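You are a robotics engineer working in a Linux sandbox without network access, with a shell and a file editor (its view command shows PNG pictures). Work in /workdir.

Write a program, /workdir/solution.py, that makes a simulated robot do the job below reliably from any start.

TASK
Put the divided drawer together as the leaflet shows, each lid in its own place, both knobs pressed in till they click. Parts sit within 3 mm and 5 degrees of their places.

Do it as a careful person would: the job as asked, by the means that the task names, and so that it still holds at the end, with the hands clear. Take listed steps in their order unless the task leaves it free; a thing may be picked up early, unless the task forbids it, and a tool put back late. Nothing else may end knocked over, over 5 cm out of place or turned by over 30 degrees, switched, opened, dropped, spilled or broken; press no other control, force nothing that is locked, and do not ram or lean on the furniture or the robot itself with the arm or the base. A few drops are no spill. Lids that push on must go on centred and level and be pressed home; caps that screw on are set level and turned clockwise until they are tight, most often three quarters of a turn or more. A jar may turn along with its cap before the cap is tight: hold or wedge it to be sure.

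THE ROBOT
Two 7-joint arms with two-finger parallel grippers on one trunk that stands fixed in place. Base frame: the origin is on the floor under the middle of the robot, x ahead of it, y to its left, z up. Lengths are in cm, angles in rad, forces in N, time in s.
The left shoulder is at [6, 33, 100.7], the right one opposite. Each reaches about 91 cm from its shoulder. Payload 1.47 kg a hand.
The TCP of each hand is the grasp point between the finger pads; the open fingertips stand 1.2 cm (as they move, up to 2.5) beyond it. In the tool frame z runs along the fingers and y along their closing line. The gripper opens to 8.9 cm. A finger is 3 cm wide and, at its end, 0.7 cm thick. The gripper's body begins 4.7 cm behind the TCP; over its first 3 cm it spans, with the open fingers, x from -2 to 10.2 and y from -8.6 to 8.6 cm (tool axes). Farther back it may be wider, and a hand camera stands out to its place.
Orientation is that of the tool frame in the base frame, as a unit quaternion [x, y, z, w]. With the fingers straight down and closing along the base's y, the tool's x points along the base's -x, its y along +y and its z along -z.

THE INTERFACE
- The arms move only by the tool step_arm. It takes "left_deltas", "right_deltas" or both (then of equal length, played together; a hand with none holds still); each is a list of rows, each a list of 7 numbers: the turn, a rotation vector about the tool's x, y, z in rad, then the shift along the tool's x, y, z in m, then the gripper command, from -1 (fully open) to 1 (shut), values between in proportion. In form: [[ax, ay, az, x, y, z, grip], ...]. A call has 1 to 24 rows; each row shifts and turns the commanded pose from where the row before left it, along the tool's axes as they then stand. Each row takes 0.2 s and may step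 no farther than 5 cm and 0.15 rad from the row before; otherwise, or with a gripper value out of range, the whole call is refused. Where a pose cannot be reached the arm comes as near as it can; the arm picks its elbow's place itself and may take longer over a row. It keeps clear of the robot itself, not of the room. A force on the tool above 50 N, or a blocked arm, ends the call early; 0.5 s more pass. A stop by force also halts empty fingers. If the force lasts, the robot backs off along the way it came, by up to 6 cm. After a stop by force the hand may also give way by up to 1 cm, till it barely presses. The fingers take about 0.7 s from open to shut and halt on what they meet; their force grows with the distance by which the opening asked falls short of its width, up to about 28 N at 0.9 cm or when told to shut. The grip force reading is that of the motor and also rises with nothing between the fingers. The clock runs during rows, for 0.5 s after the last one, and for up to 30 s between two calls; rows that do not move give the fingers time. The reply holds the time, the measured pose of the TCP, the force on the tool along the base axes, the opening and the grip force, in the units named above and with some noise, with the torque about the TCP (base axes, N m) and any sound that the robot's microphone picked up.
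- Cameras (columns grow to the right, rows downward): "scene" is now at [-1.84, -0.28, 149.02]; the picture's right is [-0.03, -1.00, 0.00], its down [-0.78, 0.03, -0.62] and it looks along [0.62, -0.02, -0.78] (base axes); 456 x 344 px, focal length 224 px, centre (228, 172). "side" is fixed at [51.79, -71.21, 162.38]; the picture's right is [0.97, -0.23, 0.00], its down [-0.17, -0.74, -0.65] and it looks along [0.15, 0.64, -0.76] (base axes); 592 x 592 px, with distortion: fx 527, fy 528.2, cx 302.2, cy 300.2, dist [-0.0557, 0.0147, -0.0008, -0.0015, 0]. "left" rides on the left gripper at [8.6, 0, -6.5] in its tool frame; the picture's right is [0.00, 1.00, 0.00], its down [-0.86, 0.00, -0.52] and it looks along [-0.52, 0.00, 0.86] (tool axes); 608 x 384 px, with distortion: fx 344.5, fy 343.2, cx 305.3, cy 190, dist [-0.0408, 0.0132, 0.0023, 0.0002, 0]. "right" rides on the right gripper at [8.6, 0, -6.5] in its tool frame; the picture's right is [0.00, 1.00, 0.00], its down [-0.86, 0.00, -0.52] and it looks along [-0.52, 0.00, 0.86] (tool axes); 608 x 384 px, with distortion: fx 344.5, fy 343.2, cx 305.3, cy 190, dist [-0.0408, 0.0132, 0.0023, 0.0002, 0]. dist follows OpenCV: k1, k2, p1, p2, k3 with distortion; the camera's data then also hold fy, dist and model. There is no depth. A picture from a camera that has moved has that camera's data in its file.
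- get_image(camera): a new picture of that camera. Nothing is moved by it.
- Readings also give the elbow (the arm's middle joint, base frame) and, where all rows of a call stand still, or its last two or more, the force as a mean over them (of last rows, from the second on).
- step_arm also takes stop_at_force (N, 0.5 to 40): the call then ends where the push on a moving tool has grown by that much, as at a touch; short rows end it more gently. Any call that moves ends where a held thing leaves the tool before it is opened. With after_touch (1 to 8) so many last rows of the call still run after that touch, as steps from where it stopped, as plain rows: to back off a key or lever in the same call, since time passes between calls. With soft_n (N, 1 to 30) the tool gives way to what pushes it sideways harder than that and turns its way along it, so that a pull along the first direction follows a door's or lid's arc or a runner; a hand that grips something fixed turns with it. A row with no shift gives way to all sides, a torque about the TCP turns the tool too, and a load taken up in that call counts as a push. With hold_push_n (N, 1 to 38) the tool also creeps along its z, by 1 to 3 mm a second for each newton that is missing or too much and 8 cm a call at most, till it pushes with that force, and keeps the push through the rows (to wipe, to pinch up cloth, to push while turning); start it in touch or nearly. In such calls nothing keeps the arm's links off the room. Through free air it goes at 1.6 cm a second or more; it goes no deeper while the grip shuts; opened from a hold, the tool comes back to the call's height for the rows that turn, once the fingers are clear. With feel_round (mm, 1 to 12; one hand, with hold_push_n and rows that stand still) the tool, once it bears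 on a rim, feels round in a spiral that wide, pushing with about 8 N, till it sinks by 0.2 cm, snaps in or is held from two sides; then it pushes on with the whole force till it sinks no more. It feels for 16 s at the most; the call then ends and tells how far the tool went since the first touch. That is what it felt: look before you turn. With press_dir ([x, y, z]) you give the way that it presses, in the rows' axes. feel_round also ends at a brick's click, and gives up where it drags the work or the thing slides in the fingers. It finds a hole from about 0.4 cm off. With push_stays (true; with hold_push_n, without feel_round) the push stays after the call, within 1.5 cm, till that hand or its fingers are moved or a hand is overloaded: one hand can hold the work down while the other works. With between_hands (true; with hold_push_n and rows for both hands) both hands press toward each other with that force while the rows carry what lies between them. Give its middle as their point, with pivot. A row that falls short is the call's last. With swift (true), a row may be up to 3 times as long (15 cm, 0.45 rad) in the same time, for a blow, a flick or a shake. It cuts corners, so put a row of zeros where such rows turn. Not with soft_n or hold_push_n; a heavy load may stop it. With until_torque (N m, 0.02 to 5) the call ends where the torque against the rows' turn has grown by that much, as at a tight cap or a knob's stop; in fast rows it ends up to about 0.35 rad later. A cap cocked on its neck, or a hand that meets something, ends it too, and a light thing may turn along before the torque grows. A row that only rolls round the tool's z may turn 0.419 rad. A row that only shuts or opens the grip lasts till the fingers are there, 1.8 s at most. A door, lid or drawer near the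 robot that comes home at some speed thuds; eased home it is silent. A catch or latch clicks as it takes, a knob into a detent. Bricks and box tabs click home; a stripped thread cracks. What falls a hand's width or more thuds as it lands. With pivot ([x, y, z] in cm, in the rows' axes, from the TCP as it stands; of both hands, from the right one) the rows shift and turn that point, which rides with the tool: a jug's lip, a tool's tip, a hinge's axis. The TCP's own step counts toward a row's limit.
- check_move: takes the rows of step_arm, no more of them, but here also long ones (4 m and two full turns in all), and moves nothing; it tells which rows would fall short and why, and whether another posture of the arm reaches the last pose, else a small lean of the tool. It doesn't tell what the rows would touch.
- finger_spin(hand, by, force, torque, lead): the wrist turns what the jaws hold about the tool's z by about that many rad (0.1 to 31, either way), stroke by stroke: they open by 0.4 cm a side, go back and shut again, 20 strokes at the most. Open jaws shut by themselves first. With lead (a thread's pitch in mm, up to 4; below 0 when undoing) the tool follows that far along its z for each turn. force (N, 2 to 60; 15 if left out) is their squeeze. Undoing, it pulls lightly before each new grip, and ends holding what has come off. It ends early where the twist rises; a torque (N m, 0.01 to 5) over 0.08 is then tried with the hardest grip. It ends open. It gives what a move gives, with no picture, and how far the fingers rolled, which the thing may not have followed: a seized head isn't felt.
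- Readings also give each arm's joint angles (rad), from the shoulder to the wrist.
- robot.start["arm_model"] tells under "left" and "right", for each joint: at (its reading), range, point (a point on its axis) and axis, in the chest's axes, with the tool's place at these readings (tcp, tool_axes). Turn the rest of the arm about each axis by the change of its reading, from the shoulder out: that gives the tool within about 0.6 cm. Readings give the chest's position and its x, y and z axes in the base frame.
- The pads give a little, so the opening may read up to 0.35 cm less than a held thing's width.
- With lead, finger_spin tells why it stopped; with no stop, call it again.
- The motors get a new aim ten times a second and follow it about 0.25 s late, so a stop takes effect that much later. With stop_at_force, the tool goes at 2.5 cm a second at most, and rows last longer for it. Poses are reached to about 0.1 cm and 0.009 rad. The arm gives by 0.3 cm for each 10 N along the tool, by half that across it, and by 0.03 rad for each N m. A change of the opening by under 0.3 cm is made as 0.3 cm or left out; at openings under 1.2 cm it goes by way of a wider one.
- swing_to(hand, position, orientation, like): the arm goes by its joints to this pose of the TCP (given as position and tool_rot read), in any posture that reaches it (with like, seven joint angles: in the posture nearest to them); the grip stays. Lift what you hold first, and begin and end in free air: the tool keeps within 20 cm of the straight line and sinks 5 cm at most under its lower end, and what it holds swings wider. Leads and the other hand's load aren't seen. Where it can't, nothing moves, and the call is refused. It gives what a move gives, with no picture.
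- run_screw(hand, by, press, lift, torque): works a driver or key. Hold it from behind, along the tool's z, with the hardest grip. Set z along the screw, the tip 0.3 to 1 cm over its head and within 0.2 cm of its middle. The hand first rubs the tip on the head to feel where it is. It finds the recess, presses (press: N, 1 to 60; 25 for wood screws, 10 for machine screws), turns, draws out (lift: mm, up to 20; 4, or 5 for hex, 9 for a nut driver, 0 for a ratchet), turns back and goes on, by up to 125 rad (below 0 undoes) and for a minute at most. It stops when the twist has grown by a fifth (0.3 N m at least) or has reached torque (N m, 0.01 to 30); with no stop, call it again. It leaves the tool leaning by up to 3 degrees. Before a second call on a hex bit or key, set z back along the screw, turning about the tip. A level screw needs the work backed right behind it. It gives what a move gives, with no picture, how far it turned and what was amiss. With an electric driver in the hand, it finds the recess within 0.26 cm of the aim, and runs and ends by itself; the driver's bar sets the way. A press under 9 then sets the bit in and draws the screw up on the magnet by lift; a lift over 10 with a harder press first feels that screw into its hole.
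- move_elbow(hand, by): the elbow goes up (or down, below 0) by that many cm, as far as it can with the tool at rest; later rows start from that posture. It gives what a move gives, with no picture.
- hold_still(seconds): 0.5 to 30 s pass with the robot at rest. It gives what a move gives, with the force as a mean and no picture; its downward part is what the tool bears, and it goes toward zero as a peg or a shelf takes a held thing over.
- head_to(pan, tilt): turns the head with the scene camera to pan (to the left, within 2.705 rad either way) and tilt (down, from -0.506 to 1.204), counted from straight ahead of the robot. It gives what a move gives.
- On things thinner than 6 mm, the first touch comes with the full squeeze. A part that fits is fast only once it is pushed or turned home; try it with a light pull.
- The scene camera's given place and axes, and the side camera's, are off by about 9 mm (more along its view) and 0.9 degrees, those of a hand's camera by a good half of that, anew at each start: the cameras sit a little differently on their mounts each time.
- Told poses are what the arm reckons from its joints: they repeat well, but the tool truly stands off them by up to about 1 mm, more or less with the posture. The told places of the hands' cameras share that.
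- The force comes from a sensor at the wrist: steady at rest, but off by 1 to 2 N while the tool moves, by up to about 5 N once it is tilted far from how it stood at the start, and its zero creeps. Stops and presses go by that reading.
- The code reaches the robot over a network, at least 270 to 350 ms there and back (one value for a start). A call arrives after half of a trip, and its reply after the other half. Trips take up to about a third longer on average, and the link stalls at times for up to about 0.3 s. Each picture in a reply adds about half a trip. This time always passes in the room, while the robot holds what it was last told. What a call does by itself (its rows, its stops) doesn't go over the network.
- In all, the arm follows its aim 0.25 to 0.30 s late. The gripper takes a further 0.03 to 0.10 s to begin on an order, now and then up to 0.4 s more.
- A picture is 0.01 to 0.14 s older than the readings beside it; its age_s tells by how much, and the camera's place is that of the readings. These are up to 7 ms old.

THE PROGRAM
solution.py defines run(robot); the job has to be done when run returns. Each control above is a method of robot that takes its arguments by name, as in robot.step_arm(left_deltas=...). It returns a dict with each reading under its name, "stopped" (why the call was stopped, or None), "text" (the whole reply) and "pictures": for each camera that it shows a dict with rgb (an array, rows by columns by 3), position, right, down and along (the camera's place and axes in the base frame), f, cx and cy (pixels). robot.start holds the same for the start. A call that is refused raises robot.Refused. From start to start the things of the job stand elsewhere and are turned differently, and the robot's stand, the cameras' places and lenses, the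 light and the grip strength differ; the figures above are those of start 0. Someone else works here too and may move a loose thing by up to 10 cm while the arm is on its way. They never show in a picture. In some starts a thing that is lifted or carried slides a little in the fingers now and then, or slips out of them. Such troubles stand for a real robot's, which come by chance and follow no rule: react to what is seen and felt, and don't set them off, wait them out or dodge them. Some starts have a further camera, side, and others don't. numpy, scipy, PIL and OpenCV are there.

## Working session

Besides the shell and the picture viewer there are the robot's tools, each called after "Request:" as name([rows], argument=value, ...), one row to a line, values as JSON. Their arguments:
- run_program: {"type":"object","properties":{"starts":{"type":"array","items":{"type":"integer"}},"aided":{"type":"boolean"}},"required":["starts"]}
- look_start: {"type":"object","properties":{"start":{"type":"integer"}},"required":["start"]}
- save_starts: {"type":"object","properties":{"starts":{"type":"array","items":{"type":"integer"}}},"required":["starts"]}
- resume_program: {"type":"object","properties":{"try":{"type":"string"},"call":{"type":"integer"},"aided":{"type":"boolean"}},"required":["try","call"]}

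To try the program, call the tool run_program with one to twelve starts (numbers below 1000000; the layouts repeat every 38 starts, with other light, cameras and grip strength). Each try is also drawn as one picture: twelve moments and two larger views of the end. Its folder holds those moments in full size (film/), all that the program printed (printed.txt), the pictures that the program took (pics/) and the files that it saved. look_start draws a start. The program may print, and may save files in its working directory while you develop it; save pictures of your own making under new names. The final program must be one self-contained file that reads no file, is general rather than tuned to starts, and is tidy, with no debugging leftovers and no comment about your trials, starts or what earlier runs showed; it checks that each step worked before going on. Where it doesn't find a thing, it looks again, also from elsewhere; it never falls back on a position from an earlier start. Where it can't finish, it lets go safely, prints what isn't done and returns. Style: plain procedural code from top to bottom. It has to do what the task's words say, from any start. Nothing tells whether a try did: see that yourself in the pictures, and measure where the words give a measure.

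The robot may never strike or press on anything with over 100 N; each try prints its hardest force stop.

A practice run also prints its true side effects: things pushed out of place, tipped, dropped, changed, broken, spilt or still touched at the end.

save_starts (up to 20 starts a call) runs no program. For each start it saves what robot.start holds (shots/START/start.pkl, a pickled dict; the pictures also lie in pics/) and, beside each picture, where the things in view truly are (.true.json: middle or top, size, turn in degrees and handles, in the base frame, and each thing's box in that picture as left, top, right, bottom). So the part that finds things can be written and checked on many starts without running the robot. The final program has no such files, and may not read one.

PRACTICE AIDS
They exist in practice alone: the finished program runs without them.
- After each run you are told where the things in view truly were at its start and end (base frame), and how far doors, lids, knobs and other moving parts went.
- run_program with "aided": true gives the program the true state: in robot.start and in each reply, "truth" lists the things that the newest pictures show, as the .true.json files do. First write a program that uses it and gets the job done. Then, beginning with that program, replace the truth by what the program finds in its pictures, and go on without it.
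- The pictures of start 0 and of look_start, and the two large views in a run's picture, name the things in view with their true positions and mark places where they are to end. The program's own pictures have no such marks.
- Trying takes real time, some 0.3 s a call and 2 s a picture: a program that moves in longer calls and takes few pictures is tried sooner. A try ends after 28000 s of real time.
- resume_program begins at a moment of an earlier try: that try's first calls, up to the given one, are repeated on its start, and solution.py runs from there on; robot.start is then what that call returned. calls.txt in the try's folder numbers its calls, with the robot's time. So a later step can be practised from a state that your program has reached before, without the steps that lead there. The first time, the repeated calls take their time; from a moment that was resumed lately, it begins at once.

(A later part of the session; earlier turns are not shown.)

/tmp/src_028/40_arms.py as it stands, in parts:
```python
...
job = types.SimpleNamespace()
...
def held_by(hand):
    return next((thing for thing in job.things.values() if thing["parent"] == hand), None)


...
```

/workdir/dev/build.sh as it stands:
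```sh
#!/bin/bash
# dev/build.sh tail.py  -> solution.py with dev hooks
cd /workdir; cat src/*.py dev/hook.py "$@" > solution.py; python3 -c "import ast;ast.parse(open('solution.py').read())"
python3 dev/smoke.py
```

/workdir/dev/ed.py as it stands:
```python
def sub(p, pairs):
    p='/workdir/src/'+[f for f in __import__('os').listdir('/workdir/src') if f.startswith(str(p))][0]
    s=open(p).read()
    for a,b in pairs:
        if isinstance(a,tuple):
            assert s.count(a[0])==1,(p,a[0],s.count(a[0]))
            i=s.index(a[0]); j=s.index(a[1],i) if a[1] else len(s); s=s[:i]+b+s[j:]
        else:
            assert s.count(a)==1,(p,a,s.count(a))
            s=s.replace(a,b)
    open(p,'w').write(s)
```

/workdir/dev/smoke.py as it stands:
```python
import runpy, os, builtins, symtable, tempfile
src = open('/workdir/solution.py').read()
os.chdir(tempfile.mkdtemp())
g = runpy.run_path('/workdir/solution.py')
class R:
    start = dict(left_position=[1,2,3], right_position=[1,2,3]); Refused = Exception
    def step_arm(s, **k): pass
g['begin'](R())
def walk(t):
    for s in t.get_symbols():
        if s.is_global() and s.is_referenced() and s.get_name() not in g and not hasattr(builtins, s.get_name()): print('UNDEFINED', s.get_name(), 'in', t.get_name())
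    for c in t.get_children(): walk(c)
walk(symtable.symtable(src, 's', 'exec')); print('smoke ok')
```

```bash
cd /workdir && for d in runs/0{0,1}*_start* runs/02[0-5]_start*; do f=$d/log.txt; [ -f $f ] || f=$d/printed.txt; n=$(grep -c "left the tool" $f 2>/dev/null); if [ "${n:-0}" -gt 0 ]; then echo "== $d"; grep -E "left the tool|PUT |aside|SLID" $f | grep -B1 -E "left the tool" | sed 's/  */ /g' | cut -c1-130 | head -8; fi; done; echo; grep -l SLID runs/02[0-5]*/log.txt | while read f; do echo $f $(grep SLID $f | awk '{print $3,$4}' | tr '\n' ','); done
```

```text
== runs/007_start20
left goto [46.17 6.9 86.05] err [-0.6 -0.04 -4.12] [-0.004 0.003 0.014] stopped in row 3 (left hand): the held thing left the tool
== runs/009_start12
[47] STOP step_arm stopped in row 3 (left hand): the held thing left the tool; the commanded pose is now the measured one
[61] STOP step_arm stopped in row 3 (left hand): the held thing left the tool; the commanded pose is now the measured one
[75] STOP step_arm stopped in row 3 (left hand): the held thing left the tool; the commanded pose is now the measured one
== runs/011_start20
[52] STOP step_arm stopped in row 3 (right hand): the held thing left the tool; the commanded pose is now the measured one
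== runs/015_start20
[47] aside cherry lid right [ 35.503 -21.024 74. 0. 0. 0. ] 0.285
[80] STOP step_arm stopped in row 3 (right hand): the held thing left the tool; the commanded pose is now the measured one
== runs/023_start38
[84] STOP step_arm stopped in row 3 (left hand): the held thing left the tool; the commanded pose is now the measured one
[84] SETBACK the left arm was stopped: stopped in row 3 (left hand): the held thing left the tool; the commanded pose is now the m
[121] STOP step_arm stopped in row 3 (left hand): the held thing left the tool; the commanded pose is now the measured one
[121] SETBACK the left arm was stopped: stopped in row 3 (left hand): the held thing left the tool; the commanded pose is now the 
== runs/023_start50
[103] STOP step_arm stopped in row 3 (right hand): the held thing left the tool; the commanded pose is now the measured one
== runs/023_start54
[54] aside cherry lid left [ 60.771 -11.104 74. 0. 0. 0. ] 0.531
[65] STOP step_arm stopped in row 6 (left hand): the held thing left the tool; the commanded pose is now the measured one
[65] SETBACK the left arm was stopped: stopped in row 6 (left hand): the held thing left the tool; the commanded pose is now the m
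[70] aside cherry lid left [ 60.771 -11.104 74. 0. 0. 0. ] 0.531
[100] STOP step_arm stopped in row 3 (left hand): the held thing left the tool; the commanded pose is now the measured one
[116] STOP step_arm stopped in row 3 (left hand): the held thing left the tool; the commanded pose is now the measured one
== runs/024_start106
[49] aside maple lid left [55.552 42.431 74. 0. 0. 90. ] 4.502
[86] STOP step_arm stopped in row 3 (left hand): the held thing left the tool; the commanded pose is now the measured one
[101] STOP step_arm stopped in row 3 (left hand): the held thing left the tool; the commanded pose is now the measured one
[131] STOP step_arm stopped in row 3 (left hand): the held thing left the tool; the commanded pose is now the measured one
[147] STOP step_arm stopped in row 1 (left hand): the held thing left the tool; the commanded pose is now the measured one
== runs/024_start110
[291] PUT short divider 1 left 4.859 [ -0.587 0. 4.553 176.693 -0. 34.346] [-0.55 7.8 1. 0. 0. 0. ]
[305] STOP step_arm stopped in row 10 (left hand): the held thing left the tool; the commanded pose is now the measured one
[305] SETBACK the left arm was stopped: stopped in row 10 (left hand): the held thing left the tool; the commanded pose is now the
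== runs/024_start76
[152] STOP step_arm stopped in row 2 (left hand): the held thing left the tool; the commanded pose is now the measured one
== runs/024_start81
[346] STOP step_arm stopped in row 3 (left hand): the held thing left the tool; the commanded pose is now the measured one
== runs/024_start84
[67] aside walnut lid right [ 56.986 -30.974 74. 0. 0. 0. ] 0.11
[96] STOP step_arm stopped in row 3 (left hand): the held thing left the tool; the commanded pose is now the measured one
[120] STOP step_arm stopped in row 3 (right hand): the held thing left the tool; the commanded pose is now the measured one
[185] STOP step_arm stopped in row 3 (right hand): the held thing left the tool; the commanded pose is now the measured one
== runs/024_start85
[59] STOP step_arm stopped in row 3 (left hand): the held thing left the tool; the commanded pose is now the measured one
[98] STOP step_arm stopped in row 3 (left hand): the held thing left the tool; the commanded pose is now the measured one
[130] STOP step_arm stopped in row 3 (left hand): the held thing left the tool; the commanded pose is now the measured one
== runs/024_start92
[54] aside cherry lid left [ 62.074 -10.985 74. 0. 0. 0. ] 1.868
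[85] STOP step_arm stopped in row 3 (left hand): the held thing left the tool; the commanded pose is now the measured one
[102] STOP step_arm stopped in row 3 (left hand): the held thing left the tool; the commanded pose is now the measured one
== runs/024_start98
[69] aside cherry lid left [58.215 53.896 74. 0. 0. 90. ] 0.185
[114] STOP step_arm stopped in row 3 (left hand): the held thing left the tool; the commanded pose is now the measured one
== runs/025_start117
[60] aside cherry lid left [ 55.533 -11.01 74. 0. 0. 90. ] 0.347
[95] STOP step_arm stopped in row 3 (left hand): the held thing left the tool; the commanded pose is now the measured one
--
[389] PUT short divider 2 right 5.281 [ -0.587 0. 4.553 176.693 -0. 34.346] [-0.55 2.6 1. 0. 0. 0. ]
[402] STOP step_arm stopped in row 10 (right hand): the held thing left the tool; the commanded pose is now the measured one
[402] SETBACK the right arm was stopped: stopped in row 10 (right hand): the held thing left the tool; the commanded pose is now t
== runs/025_start121
[64] STOP step_arm stopped in row 3 (right hand): the held thing left the tool; the commanded pose is now the measured one
[81] STOP step_arm stopped in row 3 (left hand): the held thing left the tool; the commanded pose is now the measured one
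== runs/025_start122
[57] aside walnut lid right [ 55.6 -30.961 74. 0. 0. 0. ] 0.11
[86] STOP step_arm stopped in row 3 (left hand): the held thing left the tool; the commanded pose is now the measured one
[110] STOP step_arm stopped in row 3 (right hand): the held thing left the tool; the commanded pose is now the measured one
[125] STOP step_arm stopped in row 3 (right hand): the held thing left the tool; the commanded pose is now the measured one
[165] STOP step_arm stopped in row 3 (left hand): the held thing left the tool; the commanded pose is now the measured one
[173] STOP step_arm stopped in row 2 (left hand): the held thing left the tool; the commanded pose is now the measured one
== runs/025_start127
[54] aside cherry lid right [ 56.994 -20.994 74. 0. 0. 0. ] 1.988
[109] STOP step_arm stopped in row 3 (left hand): the held thing left the tool; the commanded pose is now the measured one
== runs/025_start130
[58] aside cherry lid left [ 62.072 -11.044 74. 0. 0. 0. ] 1.904
[97] STOP step_arm stopped in row 3 (left hand): the held thing left the tool; the commanded pose is now the measured one
[114] STOP step_arm stopped in row 3 (left hand): the held thing left the tool; the commanded pose is now the measured one
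== runs/025_start133
[55] aside walnut lid right [ 61.996 -35.024 74. 0. 0. 90. ] 0.289
[95] STOP step_arm stopped in row 3 (left hand): the held thing left the tool; the commanded pose is now the measured one
== runs/025_start139
[71] STOP step_arm stopped in row 3 (left hand): the held thing left the tool; the commanded pose is now the measured one
--
[171] PUT front left 0.444 [ 0. 0. 6.2 180. 0. 0. ] [ -8.95 0. 0. 0. 0. -90. ]
[184] STOP step_arm stopped in row 4 (left hand): the held thing left the tool; the commanded pose is now the measured one
[184] SETBACK the left arm was stopped: stopped in row 4 (left hand): the held thing left the tool; the commanded pose is now the 
== runs/025_start144
[55] aside maple lid left [58.583 43.977 74. 0. 0. 90. ] 4.434
[107] STOP step_arm stopped in row 3 (left hand): the held thing left the tool; the commanded pose is now the measured one
[159] STOP step_arm stopped in row 3 (left hand): the held thing left the tool; the commanded pose is now the measured one
[174] STOP step_arm stopped in row 3 (left hand): the held thing left the tool; the commanded pose is now the measured one
== runs/025_start147
[58] aside cherry lid left [ 55.496 62.481 74. 0. 0. 180. ] 0.494
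[94] STOP step_arm stopped in row 1 (left hand): the held thing left the tool; the commanded pose is now the measured one
[110] STOP step_arm stopped in row 3 (left hand): the held thing left the tool; the commanded pose is now the measured one
[135] STOP step_arm stopped in row 3 (left hand): the held thing left the tool; the commanded pose is now the measured one
== runs/025_start150
[90] STOP step_arm stopped in row 3 (left hand): the held thing left the tool; the commanded pose is now the measured one

runs/023_start38/log.txt right side,right side,back [,front [,long divider,short divider,short divider,short divider,short divider,short divider,short divider,short divider,short divider,short divider,short divider,short divider,short divider,short divider,short divider,short divider,short divider,short divider,short divider,short divider,short divider,short divider,short divider,short divider,short divider,short divider,short divider,short divider,short divider,short divider,short divider,short divider,short divider,short divider,short divider,short divider,short divider,short divider,short divider,short divider,short divider,short divider,short divider,short divider,short divider,short divider,short divider,short divider,short divider,short divider,short divider,short divider,
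runs/023_start50/log.txt back [,back [-0.099,back [,back [-0.089,front [,
runs/023_start54/log.txt right side,front [,short divider,short divider,short divider,
runs/024_start106/log.txt short divider,
runs/024_start76/log.txt back [,
runs/024_start84/log.txt back [,
runs/024_start92/log.txt short divider,
runs/024_start96/log.txt short divider,short divider,short divider,
runs/025_start114/log.txt short divider,
runs/025_start117/log.txt left side,short divider,
runs/025_start119/log.txt short divider,
runs/025_start122/log.txt short divider,
runs/025_start127/log.txt long divider,short divider,
runs/025_start130/log.txt back [,
runs/025_start133/log.txt short divider,
runs/025_start139/log.txt left side,
runs/025_start147/log.txt front [,front [,front [-0.017,
```

```bash
cd /workdir && cat src/40_arms.py
```

```text
# ---------------------------------------------------------------- the arms

HANDS = ("left", "right")
SHOULDERS = dict(left=np.array([6, 33, 100.7]), right=np.array([6, -33, 100.7]))
POSTURE = [0.5, 0.1, -0.3, 1.7, 0, 1, 0]
STRAIGHT_ELBOW = 0.4
DOWN = turn(x=180)
OPEN = 8.86
CAMERA_LEAN = 31.15
TABLE = 74.0

job = types.SimpleNamespace()


class Setback(Exception):
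    """A step went wrong; it may be tried again after a new look."""


def tool(hand):
    return pose(Rotation.from_quat(job.reading[hand + "_tool_rot"]).as_matrix(), job.reading[hand + "_position"])


def tools():
    return {hand: tool(hand) for hand in HANDS}


def opening(hand):
    return job.reading[hand + "_gripper_width"]


def force(hand):
    return np.array(job.reading.get(hand + "_mean force", job.reading[hand + "_ft_force"]))


def place(thing):
    return place_of(thing, tools())


def pointing(yaw=0.0, tilt=0.0):
    """The fingers point down, the camera stands toward `yaw`, and the tips swing toward it by `tilt`."""
    return turn(z=yaw) @ turn(y=-tilt) @ DOWN


def bearing(hand, point):
    offset = np.asarray(point) - SHOULDERS[hand]
    return np.degrees(np.arctan2(offset[1], offset[0]))


def facing(T):
    """The yaw of a tool pose, as `pointing` counts it."""
    return heading(T @ turn(z=90)) + 90


def roll(hand, T):
    """About how far the last joint stands from the middle of its range, in degrees."""
    return wrap(facing(T) - bearing(hand, apply(T, [0, 0, -24.7])))


def reach_left(hand, T):
    """How much farther the arm could stretch at this pose of the tool, with its elbow still a little bent."""
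    wrist = inverse(T)[:3] @ np.r_[SHOULDERS[hand], 1] - [0, 0, -24.7]
    span = np.hypot(np.hypot(wrist[0], wrist[1]) - 7.6, wrist[2])
    return min(64.3 - span, span - 14, (150 - abs(roll(hand, T))) / 3)


def gripper_at(width):
    key = round(2 * width) / 2
    if key not in job.grippers:
        job.grippers[key] = gripper_model(key)
    return job.grippers[key]


def gap(model, T, things):
    """About the least distance between a model at T and the things; below 0 they overlap."""
    least = 5.0
    for thing in things:
        other, relative = thing["model"], inverse(T) @ place(thing)
        for a, b, M in ((model, other, relative), (other, model, inverse(relative))):
            points = apply(M, np.r_[b["corners"], b["points"][::2]])
            points = points[((points > a["low"] - least) & (points < a["high"] + least)).all(1)]
            if len(points):
                least = min(least, -depth_inside(a["faces"], points).max())
    return least


def room(T, width, but=()):
    """The gap between the gripper at T and the table or what stands on it."""
    model = gripper_at(width)
    standing = [thing for thing in job.things.values() if not chain(thing)[1] and all(thing is not b for b in but)]
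    return min(gap(model, T, standing), apply(T, model["corners"])[:, 2].min() - TABLE)


def line(start, end, pace):
    count = int(np.ceil(max(distance(start, end) / pace, angle_between(start, end) / min(7.0, 6 * pace), 1e-6)))
    return [between(start, end, (k + 1) / count) for k in range(count)]


def play(hand, poses, rest=0, **options):
    """Leads the tool from where it is through the poses. Tells why it was stopped, if it was."""
    poses = [tool(hand)] + list(poses)
    twists = [to_twist(inverse(a) @ b) for a, b in zip(poses, poses[1:])] + [np.zeros(6)] * rest
    rows = [[*map(float, twist[3:]), *map(float, twist[:3] / 100), job.grips[hand]] for twist in twists]
    for first in range(0, len(rows), 24):
        job.reading = job.robot.step_arm(**{hand + "_deltas": rows[first:first + 24]}, **options)
        if job.reading["stopped"]:
            return job.reading["stopped"]
    return None


def move(hand, *targets, pace=3.5, rest=0, **options):
    """Straight lines through the targets, `pace` cm a row."""
    starts = (tool(hand),) + targets
    return play(hand, [T for a, b in zip(starts, targets) for T in line(a, b, pace)], rest, **options)


def go(hand, *targets, **options):
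    """A move through free air, which must arrive."""
    for _ in range(3):
        stopped = move(hand, *targets, **options)
        if stopped and (held_by(hand) or "left the tool" not in stopped):
            raise Setback(f"the {hand} arm was stopped: {stopped}")
        targets = targets if stopped else targets[-1:]
        if distance(tool(hand), targets[-1]) < 0.5 and angle_between(tool(hand), targets[-1]) < 1.5:
            return
    raise Setback(f"the {hand} arm does not get there")


def set_opening(hand, width):
    job.grips[hand] = float(np.clip(1 - 2 * width / OPEN, -1, 1))
    play(hand, [], rest=1)


def held_by(hand):
    return next((thing for thing in job.things.values() if thing["parent"] == hand), None)


def free_hands():
    return [hand for hand in HANDS if not held_by(hand)]


def lowest(hand, T):
    """The height of the lowest point of the gripper and what it holds, with the tool at T."""
    corners, thing = gripper_at(opening(hand))["corners"], held_by(hand)
    if thing:
        corners = np.r_[corners, apply(thing["T"], thing["model"]["corners"])]
    return apply(T, corners)[:, 2].min()


def lifted(hand, T, height):
    """T raised until all hangs at least `height` over the table, and drawn in if the arm needs that."""
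    T = shift(z=max(0, TABLE + height - lowest(hand, T))) @ T
    inward = (SHOULDERS[hand] - T[:3, 3]) * [1, 1, 0]
    for _ in range(12):
        if reach_left(hand, T) > 0.5 or np.linalg.norm(inward) < 45:
            break
        T = shift(*(inward / np.linalg.norm(inward))) @ T
    return T


def clear_of_leaflet(hand, poses):
    if "leaflet" not in job.things:
        return True
    leaflet, thing = [job.things["leaflet"]], held_by(hand)
    return all(gap(gripper_at(opening(hand)), T, leaflet) > 1 and (not thing or gap(thing["model"], T @ thing["T"], leaflet) > 1)
               for a, b in zip(poses, poses[1:]) for T in line(a, b, 3.0))


def travel(hand, target, height=10.0, rest=2):
    """Goes up, over everything on the table, and down to the target; the other arm makes way.

    A held part is kept away from the table's near edge.
    """
    other = HANDS[hand == "left"]
    if job.busy == other:
        park(other)
    job.busy = hand
    start, end = lifted(hand, tool(hand), height), lifted(hand, target, height)
    middle = between(start, end, 0.5)
    halfway = (roll(hand, start) + roll(hand, end)) / 2
    if abs(halfway - roll(hand, middle)) > 60:
        middle = pose(pointing(bearing(hand, middle[:3, 3]) + halfway)[:3, :3], middle[:3, 3])
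    if held_by(hand) and distance(start, end) > 12:
        middle[0, 3] = max(start[0, 3], end[0, 3])
    middle = lifted(hand, middle, height)
    for back in (0, 6, 12, 20):
        way = [start, shift(x=-back) @ middle, end]
        if clear_of_leaflet(hand, way):
            break
    way = [T for T in way if distance(T, tool(hand)) > 0.3 or angle_between(T, tool(hand)) > 2]
    if distance(end, target) < 1.5:
        return go(hand, *way, target, rest=rest)
    if way:
        go(hand, *way)
    go(hand, target, pace=1.2, rest=rest, stop_at_force=10)


def parking(hand):
    return shift(32, 1.3 * SHOULDERS[hand][1], 106) @ pointing()


def park(hand):
    """Takes the arm out of the other one's way. A held part is kept over the table."""
    job.busy, bent = hand, job.reading[hand + "_joint angles"][3] > STRAIGHT_ELBOW
    if held_by(hand) and bent:
        x, y, _ = job.things[hand + " rack"]["T"][:3, 3]
        travel(hand, lifted(hand, shift(x - 9, y + SHOULDERS[hand][1] / 4, TABLE) @ pointing(), 12), 12, rest=0)
    else:
        if bent:
            travel(hand, parking(hand), rest=0)
        unwind(hand)
    job.busy = None


def unwind(hand):
    """From any posture to the parking place, with the elbow up and the last joint in the middle of its range."""
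    T = parking(hand)
    if tool(hand)[2, 3] < T[2, 3] - 1:
        move(hand, shift(z=T[2, 3] - tool(hand)[2, 3]) @ tool(hand))
    for _ in range(2):
        try:
            job.reading = job.robot.swing_to(hand=hand, position=T[:3, 3].tolist(), like=POSTURE,
                                             orientation=Rotation.from_matrix(T[:3, :3]).as_quat().tolist())
            return
        except job.robot.Refused:
            move(hand, pose(tool(hand)[:3, :3], T[:3, 3]))
    side = np.sign(job.reading[hand + "_joint angles"][6] * SHOULDERS[hand][1])
    go(hand, pose(pointing(90 * side)[:3, :3], T[:3, 3]), T)


# ---------------------------------------------------------------- looking

def look(hand):
    """A picture from the hand's camera, made ready for fitting.

    The camera's pose is told more finely than the tool's, so the tool's is worked out from it.
    """
    picture = job.robot.get_image(camera=hand)["pictures"][hand]
    fingers = body("fingers", gripper_at(opening(hand))["fingers"], np.eye(4), hand)
    view = make_view(picture, job.mounts[hand], tools(), hand, [fingers])
    job.offsets[hand].append(to_twist(inverse(tool(hand) @ CAMERA_MOUNT) @ view["told"]))
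    view["hands"][hand] = view["told"] @ inverse(CAMERA_MOUNT @ from_twist(np.mean(job.offsets[hand], 0)))
    return view


def viewpoint(hand, target, away, yaw=0.0, lean=0.0):
    """A tool pose whose camera looks down at the target from `away` cm, leaning toward the arm if need be.

    With `lean` above 0 the camera looks toward its own side, below 0 toward the fingers' side.
    """
    axis = apply(turn(z=bearing(hand, target)), [0, -1, 0])
    for extra in (0, 8, -8, 16, -16, 24, -24, 32, 40, 48):
        T = turn(*(extra * axis)) @ pointing(yaw, CAMERA_LEAN + lean)
        camera = T @ CAMERA_MOUNT
        T = shift(*(np.asarray(target) - away * camera[:3, 2] - camera[:3, 3])) @ T
        if reach_left(hand, T) > 1 and room(T, opening(hand)) > 2:
            return T
    return None


def look_at(hand, target, away, yaw=0.0, lean=0.0):
    """A list of one view, or an empty list if the camera cannot get there."""
    T = viewpoint(hand, target, away, yaw, lean)
    if T is None:
        return []
    travel(hand, T)
    return [look(hand)]


def refine(views, targets, free, reaches=(6, 3, 2)):
    """Fits the free bodies; each view may be off by as much as the arm's readings are."""
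    errors = [(view["error"], [0.02] * 3 + [0.04] * 3) for view in views[:-1]]
    return fit(views, targets, list(job.things.values()), list(free) + errors, reaches)
```

```bash
cd /workdir && cat > /tmp/e4.py <<'EOF'
exec(open('/workdir/dev/ed.py').read())
sub(40,[('''        if job.reading["stopped"]:
            return job.reading["stopped"]
    return None
''','''        if job.reading["stopped"]:
            if held_by(hand) and "left the tool" in job.reading["stopped"]:
                held_by(hand)["ready"] = False
            return job.reading["stopped"]
    return None
''')])
EOF
python3 /tmp/e4.py && cp -r src /tmp/src_029 && cat dev/r0.py; dev/build.sh dev/r0.py
```

```text
UNDEFINED k in top
smoke ok
```

Request:
run_program(starts=[305,306,308,310,325,327,328,330,331,332,333,335])

```text
start 305: the program ran to its end; ended at 1558 s after 755 calls; force stops 0; side effects: none; picture: runs/029_start305/film.png
truly, at the start (base frame, cm): drawer bottom middle [55.5, 7.3, 74.5], turned -68.0 degrees; left drawer side middle [57.7, 28.5, 78.1], turned -90.0 degrees; right drawer side middle [60.7, -16.5, 78.1], turned -90.0 degrees; drawer back middle [57.0, 42.0, 77.6], turned 0.0 degrees; oak drawer front middle [57.0, 47.0, 78.1], turned 0.0 degrees; long divider middle [57.0, 37.5, 76.6], turned 0.0 degrees; long divider middle [57.0, 33.0, 76.6], turned 0.0 degrees; short divider middle [60.0, -21.0, 76.6], turned 0.0 degrees; short divider middle [60.0, -25.5, 76.6], turned 0.0 degrees; short divider middle [60.0, -30.0, 76.6], turned 0.0 degrees; short divider middle [60.0, -34.5, 76.6], turned 0.0 degrees; walnut lid middle [74.0, -42.7, 75.3], turned -168.0 degrees; maple lid middle [44.4, -36.1, 75.3], turned -10.0 degrees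; cherry lid middle [53.2, -41.2, 75.3], turned 24.0 degrees; walnut knob middle [43.1, -7.9, 76.9], turned -90.0 degrees; walnut knob middle [43.1, -13.1, 76.9], turned -90.0 degrees
truly, at the end (base frame, cm): drawer bottom middle [54.7, 10.3, 74.5], turned -90.0 degrees; left drawer side middle [55.0, 23.6, 77.5], turned -90.0 degrees; right drawer side middle [54.8, -2.9, 77.5], turned -90.0 degrees; drawer back middle [62.2, 10.3, 78.0], turned -90.0 degrees; oak drawer front middle [45.7, 10.4, 77.5], turned -90.0 degrees; long divider middle [56.8, 10.3, 77.0], turned -90.0 degrees; long divider middle [51.6, 10.3, 77.0], turned -90.0 degrees; short divider middle [54.2, 18.1, 77.0], turned 0.0 degrees; short divider middle [54.2, 12.9, 77.0], turned 0.0 degrees; short divider middle [54.1, 7.7, 77.0], turned 0.0 degrees; short divider middle [54.1, 2.5, 77.0], turned 0.0 degrees; walnut lid middle [54.2, 15.5, 79.6], turned -90.0 degrees; maple lid middle [54.2, 10.4, 79.6], turned 89.0 degrees; cherry lid middle [54.1, 5.1, 79.6], turned 0.0 degrees; walnut knob middle [44.0, 5.2, 77.8], turned -90.0 degrees; walnut knob middle [44.1, 15.6, 77.8], turned -90.0 degrees
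The drawer is put together.

start 306: the program ran to its end; ended at 1475 s after 745 calls; force stops 0; side effects: none; picture: runs/029_start306/film.png
truly, at the start (base frame, cm): drawer bottom middle [63.7, 2.1, 74.5], turned 122.0 degrees; left drawer side middle [62.7, 28.5, 78.1], turned -90.0 degrees; right drawer side middle [65.7, -16.5, 78.1], turned -90.0 degrees; drawer back middle [62.0, 42.0, 77.6], turned 0.0 degrees; oak drawer front middle [62.0, 47.0, 78.1], turned 0.0 degrees; long divider middle [62.0, 37.5, 76.6], turned 0.0 degrees; long divider middle [62.0, 33.0, 76.6], turned 0.0 degrees; short divider middle [65.0, -21.0, 76.6], turned 0.0 degrees; short divider middle [65.0, -25.5, 76.6], turned 0.0 degrees; short divider middle [65.0, -30.0, 76.6], turned 0.0 degrees; short divider middle [65.0, -34.5, 76.6], turned 0.0 degrees; walnut lid middle [55.1, -42.7, 75.3], turned 47.0 degrees; maple lid middle [72.0, -45.9, 75.3], turned -22.0 degrees; cherry lid middle [47.9, -25.0, 75.3], turned -100.0 degrees; walnut knob middle [48.1, -7.9, 76.9], turned -90.0 degrees; walnut knob middle [48.1, -13.1, 76.9], turned -90.0 degrees
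truly, at the end (base frame, cm): drawer bottom middle [59.2, 10.4, 74.5], turned 90.0 degrees; left drawer side middle [59.4, 23.6, 77.5], turned -90.0 degrees; right drawer side middle [59.5, -2.9, 77.5], turned -90.0 degrees; drawer back middle [66.8, 10.4, 78.0], turned -90.0 degrees; oak drawer front middle [50.2, 10.3, 77.5], turned -90.0 degrees; long divider middle [61.4, 10.4, 77.0], turned -90.0 degrees; long divider middle [56.2, 10.4, 77.0], turned -90.0 degrees; short divider middle [58.7, 18.2, 77.0], turned 0.0 degrees; short divider middle [58.8, 13.0, 77.0], turned 0.0 degrees; short divider middle [58.8, 7.8, 77.0], turned 0.0 degrees; short divider middle [58.8, 2.6, 77.0], turned 0.0 degrees; walnut lid middle [58.7, 15.5, 79.6], turned -180.0 degrees; maple lid middle [58.8, 10.4, 79.6], turned 0.0 degrees; cherry lid middle [58.9, 5.2, 79.6], turned -89.0 degrees; walnut knob middle [48.6, 5.1, 77.8], turned -90.0 degrees; walnut knob middle [48.5, 15.5, 77.8], turned -90.0 degrees
The drawer is put together.

start 308: the program ran to its end; ended at 1729 s after 809 calls; force stops 0; side effects: none; picture: runs/029_start308/film.png
truly, at the start (base frame, cm): drawer bottom middle [67.1, 12.2, 74.5], turned 173.0 degrees; left drawer side middle [67.7, 28.5, 78.1], turned -90.0 degrees; right drawer side middle [70.7, -16.5, 78.1], turned -90.0 degrees; drawer back middle [67.0, 42.0, 77.6], turned 0.0 degrees; oak drawer front middle [67.0, 47.0, 78.1], turned 0.0 degrees; long divider middle [67.0, 37.5, 76.6], turned 0.0 degrees; long divider middle [67.0, 33.0, 76.6], turned 0.0 degrees; short divider middle [70.0, -21.0, 76.6], turned 0.0 degrees; short divider middle [70.0, -25.5, 76.6], turned 0.0 degrees; short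 divider middle [70.0, -30.0, 76.6], turned 0.0 degrees; short divider middle [70.0, -34.5, 76.6], turned 0.0 degrees; walnut lid middle [74.9, -43.3, 75.3], turned 6.0 degrees; maple lid middle [55.7, -23.8, 75.3], turned -139.0 degrees; cherry lid middle [64.0, -10.2, 75.3], turned 28.0 degrees; walnut knob middle [53.1, -7.9, 76.9], turned -90.0 degrees; walnut knob middle [53.1, -13.1, 76.9], turned -90.0 degrees
truly, at the end (base frame, cm): drawer bottom middle [64.3, 10.7, 74.5], turned 89.0 degrees; left drawer side middle [65.0, 24.0, 77.5], turned -91.0 degrees; right drawer side middle [64.3, -2.5, 77.5], turned -91.0 degrees; drawer back middle [72.0, 10.6, 78.0], turned -91.0 degrees; oak drawer front middle [55.4, 10.9, 77.5], turned -91.0 degrees; long divider middle [66.6, 10.7, 77.0], turned -91.0 degrees; long divider middle [61.4, 10.8, 77.0], turned -91.0 degrees; short divider middle [64.1, 18.5, 77.0], turned -1.0 degrees; short divider middle [64.0, 13.3, 77.0], turned -1.0 degrees; short divider middle [63.9, 8.1, 77.0], turned -1.0 degrees; short divider middle [63.7, 2.9, 77.0], turned -1.0 degrees; walnut lid middle [64.1, 15.9, 79.6], turned -1.0 degrees; maple lid middle [64.0, 10.7, 79.6], turned 178.0 degrees; cherry lid middle [63.8, 5.5, 79.6], turned -1.0 degrees; walnut knob middle [53.6, 5.8, 77.8], turned -91.0 degrees; walnut knob middle [53.9, 16.1, 77.8], turned -91.0 degrees
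The drawer is put together.

start 310: the program ran to its end; ended at 1657 s after 802 calls; force stops 0; side effects: none; picture: runs/029_start310/film.png
truly, at the start (base frame, cm): drawer bottom middle [62.4, 5.2, 74.5], turned 150.0 degrees; left drawer side middle [67.7, 28.5, 78.1], turned -90.0 degrees; right drawer side middle [70.7, -16.5, 78.1], turned -90.0 degrees; drawer back middle [67.0, 42.0, 77.6], turned 0.0 degrees; oak drawer front middle [67.0, 47.0, 78.1], turned 0.0 degrees; long divider middle [67.0, 37.5, 76.6], turned 0.0 degrees; long divider middle [67.0, 33.0, 76.6], turned 0.0 degrees; short divider middle [70.0, -21.0, 76.6], turned 0.0 degrees; short divider middle [70.0, -25.5, 76.6], turned 0.0 degrees; short divider middle [70.0, -30.0, 76.6], turned 0.0 degrees; short divider middle [70.0, -34.5, 76.6], turned 0.0 degrees; walnut lid middle [55.9, -38.8, 75.3], turned -104.0 degrees; maple lid middle [75.4, -40.8, 75.3], turned -161.0 degrees; cherry lid middle [56.0, -20.8, 75.3], turned -61.0 degrees; walnut knob middle [53.1, -7.9, 76.9], turned -90.0 degrees; walnut knob middle [53.1, -13.1, 76.9], turned -90.0 degrees
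truly, at the end (base frame, cm): drawer bottom middle [64.2, 10.1, 74.5], turned 91.0 degrees; left drawer side middle [64.3, 23.4, 77.5], turned -90.0 degrees; right drawer side middle [64.6, -3.1, 77.5], turned -90.0 degrees; drawer back middle [71.8, 10.2, 78.0], turned -89.0 degrees; oak drawer front middle [55.2, 10.1, 77.5], turned -89.0 degrees; long divider middle [66.4, 10.2, 77.0], turned -90.0 degrees; long divider middle [61.2, 10.1, 77.0], turned -90.0 degrees; short divider middle [63.7, 18.0, 77.0], turned 1.0 degrees; short divider middle [63.7, 12.8, 77.0], turned 1.0 degrees; short divider middle [63.8, 7.6, 77.0], turned 1.0 degrees; short divider middle [63.8, 2.4, 77.0], turned 1.0 degrees; walnut lid middle [63.7, 15.4, 79.6], turned -90.0 degrees; maple lid middle [63.8, 10.2, 79.6], turned -179.0 degrees; cherry lid middle [63.8, 5.0, 79.6], turned -90.0 degrees; walnut knob middle [53.6, 4.9, 77.8], turned -89.0 degrees; walnut knob middle [53.5, 15.3, 77.8], turned -89.0 degrees
The drawer is put together.

start 325: the program ran to its end; ended at 1601 s after 767 calls; force stops 0; side effects: none; picture: runs/029_start325/film.png
truly, at the start (base frame, cm): drawer bottom middle [62.2, 10.1, 74.5], turned 153.0 degrees; left drawer side middle [62.7, 28.5, 78.1], turned -90.0 degrees; right drawer side middle [65.7, -16.5, 78.1], turned -90.0 degrees; drawer back middle [62.0, 42.0, 77.6], turned 0.0 degrees; oak drawer front middle [62.0, 47.0, 78.1], turned 0.0 degrees; long divider middle [62.0, 37.5, 76.6], turned 0.0 degrees; long divider middle [62.0, 33.0, 76.6], turned 0.0 degrees; short divider middle [65.0, -21.0, 76.6], turned 0.0 degrees; short divider middle [65.0, -25.5, 76.6], turned 0.0 degrees; short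 divider middle [65.0, -30.0, 76.6], turned 0.0 degrees; short divider middle [65.0, -34.5, 76.6], turned 0.0 degrees; walnut lid middle [62.2, -43.6, 75.3], turned 125.0 degrees; maple lid middle [54.4, -43.1, 75.3], turned -180.0 degrees; cherry lid middle [45.3, -28.9, 75.3], turned -45.0 degrees; walnut knob middle [48.1, -7.9, 76.9], turned -90.0 degrees; walnut knob middle [48.1, -13.1, 76.9], turned -90.0 degrees
truly, at the end (base frame, cm): drawer bottom middle [59.7, 10.3, 74.5], turned 90.0 degrees; left drawer side middle [60.0, 23.5, 77.5], turned -90.0 degrees; right drawer side middle [59.9, -3.0, 77.5], turned -90.0 degrees; drawer back middle [67.3, 10.3, 78.0], turned -90.0 degrees; oak drawer front middle [50.7, 10.3, 77.5], turned -90.0 degrees; long divider middle [61.8, 10.3, 77.0], turned -90.0 degrees; long divider middle [56.6, 10.3, 77.0], turned -90.0 degrees; short divider middle [59.3, 18.1, 77.0], turned 0.0 degrees; short divider middle [59.2, 12.9, 77.0], turned 0.0 degrees; short divider middle [59.2, 7.7, 77.0], turned 0.0 degrees; short divider middle [59.2, 2.5, 77.0], turned 0.0 degrees; walnut lid middle [59.3, 15.5, 79.6], turned 180.0 degrees; maple lid middle [59.3, 10.3, 79.6], turned 180.0 degrees; cherry lid middle [59.2, 5.1, 79.6], turned -90.0 degrees; walnut knob middle [49.1, 5.1, 77.8], turned -90.0 degrees; walnut knob middle [49.1, 15.5, 77.8], turned -90.0 degrees
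The drawer is put together.

start 327: the program ran to its end; ended at 947 s after 429 calls; force stops 0; side effects: none; picture: runs/029_start327/film.png
truly, at the start (base frame, cm): drawer bottom middle [63.8, 7.9, 74.5], turned 19.0 degrees; left drawer side middle [62.7, 23.5, 78.1], turned -90.0 degrees; right drawer side middle [65.7, -21.5, 78.1], turned -90.0 degrees; drawer back middle [62.0, 37.0, 77.6], turned 0.0 degrees; oak drawer front middle [62.0, 42.0, 78.1], turned 0.0 degrees; long divider middle [62.0, 32.5, 76.6], turned 0.0 degrees; long divider middle [62.0, 28.0, 76.6], turned 0.0 degrees; short divider middle [65.0, -26.0, 76.6], turned 0.0 degrees; short divider middle [65.0, -30.5, 76.6], turned 0.0 degrees; short divider middle [65.0, -35.0, 76.6], turned 0.0 degrees; short divider middle [65.0, -39.5, 76.6], turned 0.0 degrees; walnut lid middle [65.9, -48.7, 75.3], turned -142.0 degrees; maple lid middle [44.8, -30.6, 75.3], turned -83.0 degrees; cherry lid middle [51.5, -47.6, 75.3], turned 161.0 degrees; walnut knob middle [48.1, -12.9, 76.9], turned -90.0 degrees; walnut knob middle [48.1, -18.1, 76.9], turned -90.0 degrees
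truly, at the end (base frame, cm): drawer bottom middle [63.8, 7.9, 74.5], turned 19.0 degrees; left drawer side middle [62.7, 23.5, 78.1], turned -90.0 degrees; right drawer side middle [65.7, -21.5, 78.1], turned -90.0 degrees; drawer back middle [62.0, 37.0, 77.6], turned 0.0 degrees; oak drawer front middle [62.0, 42.0, 78.1], turned 0.0 degrees; long divider middle [62.0, 32.5, 76.6], turned 0.0 degrees; long divider middle [62.0, 28.0, 76.6], turned 0.0 degrees; short divider middle [65.0, -26.0, 76.6], turned 0.0 degrees; short divider middle [65.0, -30.5, 76.6], turned 0.0 degrees; short divider middle [65.0, -35.0, 76.6], turned 0.0 degrees; short divider middle [65.0, -39.5, 76.6], turned 0.0 degrees; walnut lid middle [65.9, -48.7, 75.3], turned -142.0 degrees; maple lid middle [44.8, -30.6, 75.3], turned -83.0 degrees; cherry lid middle [51.5, -47.6, 75.3], turned 161.0 degrees; walnut knob middle [48.1, -12.9, 76.9], turned -90.0 degrees; walnut knob middle [48.1, -18.1, 76.9], turned -90.0 degrees
Not finished: the bottom, the knobs' holder or a lid was not found. Not in place: left side, long divider 1, long divider 2, back, front, right side, short divider 1, short divider 2, short divider 3, short divider 4, lid 0, lid 1.

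start 328: the program ran to its end; ended at 1708 s after 837 calls; force stops 0; side effects: none; picture: runs/029_start328/film.png
truly, at the start (base frame, cm): drawer bottom middle [50.8, 7.6, 74.5], turned -121.0 degrees; left drawer side middle [57.7, 28.5, 78.1], turned -90.0 degrees; right drawer side middle [60.7, -16.5, 78.1], turned -90.0 degrees; drawer back middle [57.0, 42.0, 77.6], turned 0.0 degrees; oak drawer front middle [57.0, 47.0, 78.1], turned 0.0 degrees; long divider middle [57.0, 37.5, 76.6], turned 0.0 degrees; long divider middle [57.0, 33.0, 76.6], turned 0.0 degrees; short divider middle [60.0, -21.0, 76.6], turned 0.0 degrees; short divider middle [60.0, -25.5, 76.6], turned 0.0 degrees; short divider middle [60.0, -30.0, 76.6], turned 0.0 degrees; short divider middle [60.0, -34.5, 76.6], turned 0.0 degrees; walnut lid middle [44.1, -41.1, 75.3], turned -149.0 degrees; maple lid middle [62.7, -47.8, 75.3], turned 144.0 degrees; cherry lid middle [70.2, -4.3, 75.3], turned -76.0 degrees; walnut knob middle [43.1, -7.9, 76.9], turned -90.0 degrees; walnut knob middle [43.1, -13.1, 76.9], turned -90.0 degrees
truly, at the end (base frame, cm): drawer bottom middle [54.1, 10.5, 74.5], turned -90.0 degrees; left drawer side middle [54.5, 23.7, 77.5], turned -90.0 degrees; right drawer side middle [54.3, -2.7, 77.5], turned -90.0 degrees; drawer back middle [61.8, 10.5, 78.0], turned -90.0 degrees; oak drawer front middle [45.2, 10.5, 77.5], turned -90.0 degrees; long divider middle [56.3, 10.5, 77.0], turned -90.0 degrees; long divider middle [51.1, 10.5, 77.0], turned 90.0 degrees; short divider middle [53.8, 18.3, 77.0], turned 0.0 degrees; short divider middle [53.7, 13.1, 77.0], turned 0.0 degrees; short divider middle [53.7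, 7.9, 77.0], turned 0.0 degrees; short divider middle [53.6, 2.7, 77.0], turned 0.0 degrees; walnut lid middle [53.8, 15.7, 79.6], turned -90.0 degrees; maple lid middle [53.7, 10.5, 79.6], turned -90.0 degrees; cherry lid middle [53.7, 5.3, 79.6], turned 0.0 degrees; walnut knob middle [43.5, 5.4, 77.8], turned -90.0 degrees; walnut knob middle [43.6, 15.8, 77.8], turned -90.0 degrees
The drawer is put together.

start 330: the program ran to its end; ended at 1543 s after 755 calls; force stops 0; side effects: none; picture: runs/029_start330/film.png
truly, at the start (base frame, cm): drawer bottom middle [66.6, 15.7, 74.5], turned -170.0 degrees; left drawer side middle [62.7, 38.5, 78.1], turned -90.0 degrees; right drawer side middle [65.7, -6.5, 78.1], turned -90.0 degrees; drawer back middle [62.0, 52.0, 77.6], turned 0.0 degrees; oak drawer front middle [62.0, 57.0, 78.1], turned 0.0 degrees; long divider middle [62.0, 47.5, 76.6], turned 0.0 degrees; long divider middle [62.0, 43.0, 76.6], turned 0.0 degrees; short divider middle [65.0, -11.0, 76.6], turned 0.0 degrees; short divider middle [65.0, -15.5, 76.6], turned 0.0 degrees; short divider middle [65.0, -20.0, 76.6], turned 0.0 degrees; short divider middle [65.0, -24.5, 76.6], turned 0.0 degrees; walnut lid middle [57.1, -34.2, 75.3], turned -44.0 degrees; maple lid middle [47.4, -30.3, 75.3], turned -57.0 degrees; cherry lid middle [49.3, -12.7, 75.3], turned -154.0 degrees; walnut knob middle [48.1, 2.1, 76.9], turned -90.0 degrees; walnut knob middle [48.1, -3.1, 76.9], turned -90.0 degrees
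truly, at the end (base frame, cm): drawer bottom middle [59.3, 19.9, 74.5], turned 90.0 degrees; left drawer side middle [59.6, 33.2, 77.5], turned -90.0 degrees; right drawer side middle [59.6, 6.7, 77.5], turned -90.0 degrees; drawer back middle [67.0, 19.9, 78.0], turned -90.0 degrees; oak drawer front middle [50.4, 20.0, 77.5], turned -90.0 degrees; long divider middle [61.5, 19.9, 77.0], turned -90.0 degrees; long divider middle [56.3, 19.9, 77.0], turned -90.0 degrees; short divider middle [58.9, 27.8, 77.0], turned 0.0 degrees; short divider middle [58.9, 22.5, 77.0], turned 0.0 degrees; short divider middle [58.9, 17.3, 77.0], turned 0.0 degrees; short divider middle [58.9, 12.1, 77.0], turned 0.0 degrees; walnut lid middle [58.9, 25.1, 79.6], turned 0.0 degrees; maple lid middle [58.9, 19.9, 79.6], turned 0.0 degrees; cherry lid middle [58.9, 14.8, 79.6], turned -90.0 degrees; walnut knob middle [48.7, 25.2, 77.8], turned -90.0 degrees; walnut knob middle [48.7, 14.8, 77.8], turned -90.0 degrees
The drawer is put together.

start 331: the program ran to its end; ended at 1685 s after 831 calls; force stops 0; side effects: none; picture: runs/029_start331/film.png
truly, at the start (base frame, cm): drawer bottom middle [70.6, -0.9, 74.5], turned -90.0 degrees; left drawer side middle [62.7, 23.5, 78.1], turned -90.0 degrees; right drawer side middle [65.7, -21.5, 78.1], turned -90.0 degrees; drawer back middle [62.0, 37.0, 77.6], turned 0.0 degrees; oak drawer front middle [62.0, 42.0, 78.1], turned 0.0 degrees; long divider middle [62.0, 32.5, 76.6], turned 0.0 degrees; long divider middle [62.0, 28.0, 76.6], turned 0.0 degrees; short divider middle [65.0, -26.0, 76.6], turned 0.0 degrees; short divider middle [65.0, -30.5, 76.6], turned 0.0 degrees; short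 divider middle [65.0, -35.0, 76.6], turned 0.0 degrees; short divider middle [65.0, -39.5, 76.6], turned 0.0 degrees; walnut lid middle [58.1, -47.9, 75.3], turned -17.0 degrees; maple lid middle [46.2, -32.9, 75.3], turned -28.0 degrees; cherry lid middle [47.2, -3.9, 75.3], turned 171.0 degrees; walnut knob middle [48.1, -12.9, 76.9], turned -90.0 degrees; walnut knob middle [48.1, -18.1, 76.9], turned -90.0 degrees
truly, at the end (base frame, cm): drawer bottom middle [59.2, 6.0, 74.5], turned -90.0 degrees; left drawer side middle [59.5, 19.4, 77.5], turned -90.0 degrees; right drawer side middle [59.3, -7.2, 77.5], turned -90.0 degrees; drawer back middle [66.8, 6.1, 78.0], turned -90.0 degrees; oak drawer front middle [50.2, 6.1, 77.5], turned -90.0 degrees; long divider middle [61.3, 6.1, 77.0], turned -90.0 degrees; long divider middle [56.1, 6.1, 77.0], turned -90.0 degrees; short divider middle [58.7, 13.9, 77.0], turned 0.0 degrees; short divider middle [58.7, 8.7, 77.0], turned 0.0 degrees; short divider middle [58.7, 3.5, 77.0], turned 0.0 degrees; short divider middle [58.6, -1.7, 77.0], turned 180.0 degrees; walnut lid middle [58.7, 11.3, 79.6], turned 0.0 degrees; maple lid middle [58.7, 6.1, 79.6], turned -90.0 degrees; cherry lid middle [58.6, 0.9, 79.6], turned 180.0 degrees; walnut knob middle [48.5, 0.9, 77.8], turned -90.0 degrees; walnut knob middle [48.6, 11.3, 77.8], turned -90.0 degrees
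The drawer is put together.

start 332: the program ran to its end; ended at 1583 s after 785 calls; force stops 0; side effects: none; picture: runs/029_start332/film.png
truly, at the start (base frame, cm): drawer bottom middle [56.9, -2.9, 74.5], turned 166.0 degrees; left drawer side middle [62.7, 23.5, 78.1], turned -90.0 degrees; right drawer side middle [65.7, -21.5, 78.1], turned -90.0 degrees; drawer back middle [62.0, 37.0, 77.6], turned 0.0 degrees; oak drawer front middle [62.0, 42.0, 78.1], turned 0.0 degrees; long divider middle [62.0, 32.5, 76.6], turned 0.0 degrees; long divider middle [62.0, 28.0, 76.6], turned 0.0 degrees; short divider middle [65.0, -26.0, 76.6], turned 0.0 degrees; short divider middle [65.0, -30.5, 76.6], turned 0.0 degrees; short divider middle [65.0, -35.0, 76.6], turned 0.0 degrees; short divider middle [65.0, -39.5, 76.6], turned 0.0 degrees; walnut lid middle [48.4, -27.0, 75.3], turned -124.0 degrees; maple lid middle [48.4, -37.5, 75.3], turned -160.0 degrees; cherry lid middle [46.8, -50.4, 75.3], turned -103.0 degrees; walnut knob middle [48.1, -12.9, 76.9], turned -90.0 degrees; walnut knob middle [48.1, -18.1, 76.9], turned -90.0 degrees
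truly, at the end (base frame, cm): drawer bottom middle [59.7, 6.0, 74.5], turned 89.0 degrees; left drawer side middle [60.1, 19.3, 77.5], turned -91.0 degrees; right drawer side middle [59.7, -7.2, 77.5], turned -91.0 degrees; drawer back middle [67.3, 5.9, 78.0], turned -91.0 degrees; oak drawer front middle [50.7, 6.2, 77.5], turned -91.0 degrees; long divider middle [61.8, 6.0, 77.0], turned -91.0 degrees; long divider middle [56.6, 6.1, 77.0], turned -91.0 degrees; short divider middle [59.3, 13.9, 77.0], turned -1.0 degrees; short divider middle [59.2, 8.7, 77.0], turned -1.0 degrees; short divider middle [59.1, 3.5, 77.0], turned -1.0 degrees; short divider middle [59.1, -1.7, 77.0], turned -1.0 degrees; walnut lid middle [59.3, 11.3, 79.6], turned -91.0 degrees; maple lid middle [59.2, 6.0, 79.6], turned 179.0 degrees; cherry lid middle [59.1, 0.8, 79.6], turned -91.0 degrees; walnut knob middle [49.0, 1.1, 77.8], turned -91.0 degrees; walnut knob middle [49.2, 11.5, 77.8], turned -91.0 degrees
The drawer is put together.

start 333: the program ran to its end; ended at 1820 s after 870 calls; force stops 0; side effects: none; picture: runs/029_start333/film.png
truly, at the start (base frame, cm): drawer bottom middle [62.0, 5.4, 74.5], turned 121.0 degrees; left drawer side middle [67.7, 28.5, 78.1], turned -90.0 degrees; right drawer side middle [70.7, -16.5, 78.1], turned -90.0 degrees; drawer back middle [67.0, 42.0, 77.6], turned 0.0 degrees; oak drawer front middle [67.0, 47.0, 78.1], turned 0.0 degrees; long divider middle [67.0, 37.5, 76.6], turned 0.0 degrees; long divider middle [67.0, 33.0, 76.6], turned 0.0 degrees; short divider middle [70.0, -21.0, 76.6], turned 0.0 degrees; short divider middle [70.0, -25.5, 76.6], turned 0.0 degrees; short divider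 middle [70.0, -30.0, 76.6], turned 0.0 degrees; short divider middle [70.0, -34.5, 76.6], turned 0.0 degrees; walnut lid middle [52.9, -46.7, 75.3], turned -57.0 degrees; maple lid middle [78.1, -43.3, 75.3], turned -112.0 degrees; cherry lid middle [55.7, -22.9, 75.3], turned 160.0 degrees; walnut knob middle [53.1, -7.9, 76.9], turned -90.0 degrees; walnut knob middle [53.1, -13.1, 76.9], turned -90.0 degrees
truly, at the end (base frame, cm): drawer bottom middle [64.1, 10.5, 74.5], turned 90.0 degrees; left drawer side middle [64.5, 23.8, 77.5], turned -91.0 degrees; right drawer side middle [64.3, -2.7, 77.5], turned -91.0 degrees; drawer back middle [71.8, 10.4, 78.0], turned -91.0 degrees; oak drawer front middle [55.2, 10.6, 77.5], turned -90.0 degrees; long divider middle [66.3, 10.5, 77.0], turned -91.0 degrees; long divider middle [61.1, 10.5, 77.0], turned -91.0 degrees; short divider middle [63.8, 18.3, 77.0], turned -1.0 degrees; short divider middle [63.7, 13.1, 77.0], turned -1.0 degrees; short divider middle [63.7, 7.9, 77.0], turned -1.0 degrees; short divider middle [63.6, 2.7, 77.0], turned -1.0 degrees; walnut lid middle [63.8, 15.7, 79.6], turned 0.0 degrees; maple lid middle [63.8, 10.5, 79.6], turned -91.0 degrees; cherry lid middle [63.7, 5.3, 79.6], turned 179.0 degrees; walnut knob middle [53.5, 5.4, 77.8], turned -90.0 degrees; walnut knob middle [53.6, 15.8, 77.8], turned -90.0 degrees
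The drawer is put together.

start 335: the program ran to its end; ended at 1632 s after 792 calls; force stops 0; side effects: none; picture: runs/029_start335/film.png
truly, at the start (base frame, cm): drawer bottom middle [75.2, -3.4, 74.5], turned -8.0 degrees; left drawer side middle [67.7, 23.5, 78.1], turned -90.0 degrees; right drawer side middle [70.7, -21.5, 78.1], turned -90.0 degrees; drawer back middle [67.0, 37.0, 77.6], turned 0.0 degrees; oak drawer front middle [67.0, 42.0, 78.1], turned 0.0 degrees; long divider middle [67.0, 32.5, 76.6], turned 0.0 degrees; long divider middle [67.0, 28.0, 76.6], turned 0.0 degrees; short divider middle [70.0, -26.0, 76.6], turned 0.0 degrees; short divider middle [70.0, -30.5, 76.6], turned 0.0 degrees; short divider middle [70.0, -35.0, 76.6], turned 0.0 degrees; short divider middle [70.0, -39.5, 76.6], turned 0.0 degrees; walnut lid middle [51.3, -30.3, 75.3], turned 153.0 degrees; maple lid middle [54.6, -44.8, 75.3], turned 78.0 degrees; cherry lid middle [62.8, -48.5, 75.3], turned 15.0 degrees; walnut knob middle [53.1, -12.9, 76.9], turned -90.0 degrees; walnut knob middle [53.1, -18.1, 76.9], turned -90.0 degrees
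truly, at the end (base frame, cm): drawer bottom middle [64.3, 5.2, 74.5], turned -90.0 degrees; left drawer side middle [64.6, 18.5, 77.5], turned -90.0 degrees; right drawer side middle [64.5, -8.0, 77.5], turned -90.0 degrees; drawer back middle [71.9, 5.1, 78.0], turned -90.0 degrees; oak drawer front middle [55.3, 5.3, 77.5], turned -90.0 degrees; long divider middle [66.5, 5.2, 77.0], turned -90.0 degrees; long divider middle [61.3, 5.2, 77.0], turned -90.0 degrees; short divider middle [63.9, 13.0, 77.0], turned 0.0 degrees; short divider middle [63.9, 7.8, 77.0], turned 0.0 degrees; short divider middle [63.8, 2.6, 77.0], turned 0.0 degrees; short divider middle [63.8, -2.6, 77.0], turned 0.0 degrees; walnut lid middle [63.9, 10.4, 79.6], turned -180.0 degrees; maple lid middle [63.9, 5.2, 79.6], turned 90.0 degrees; cherry lid middle [63.9, 0.0, 79.6], turned 0.0 degrees; walnut knob middle [53.6, 0.1, 77.8], turned -90.0 degrees; walnut knob middle [53.7, 10.5, 77.8], turned -90.0 degrees
The drawer is put together.
```

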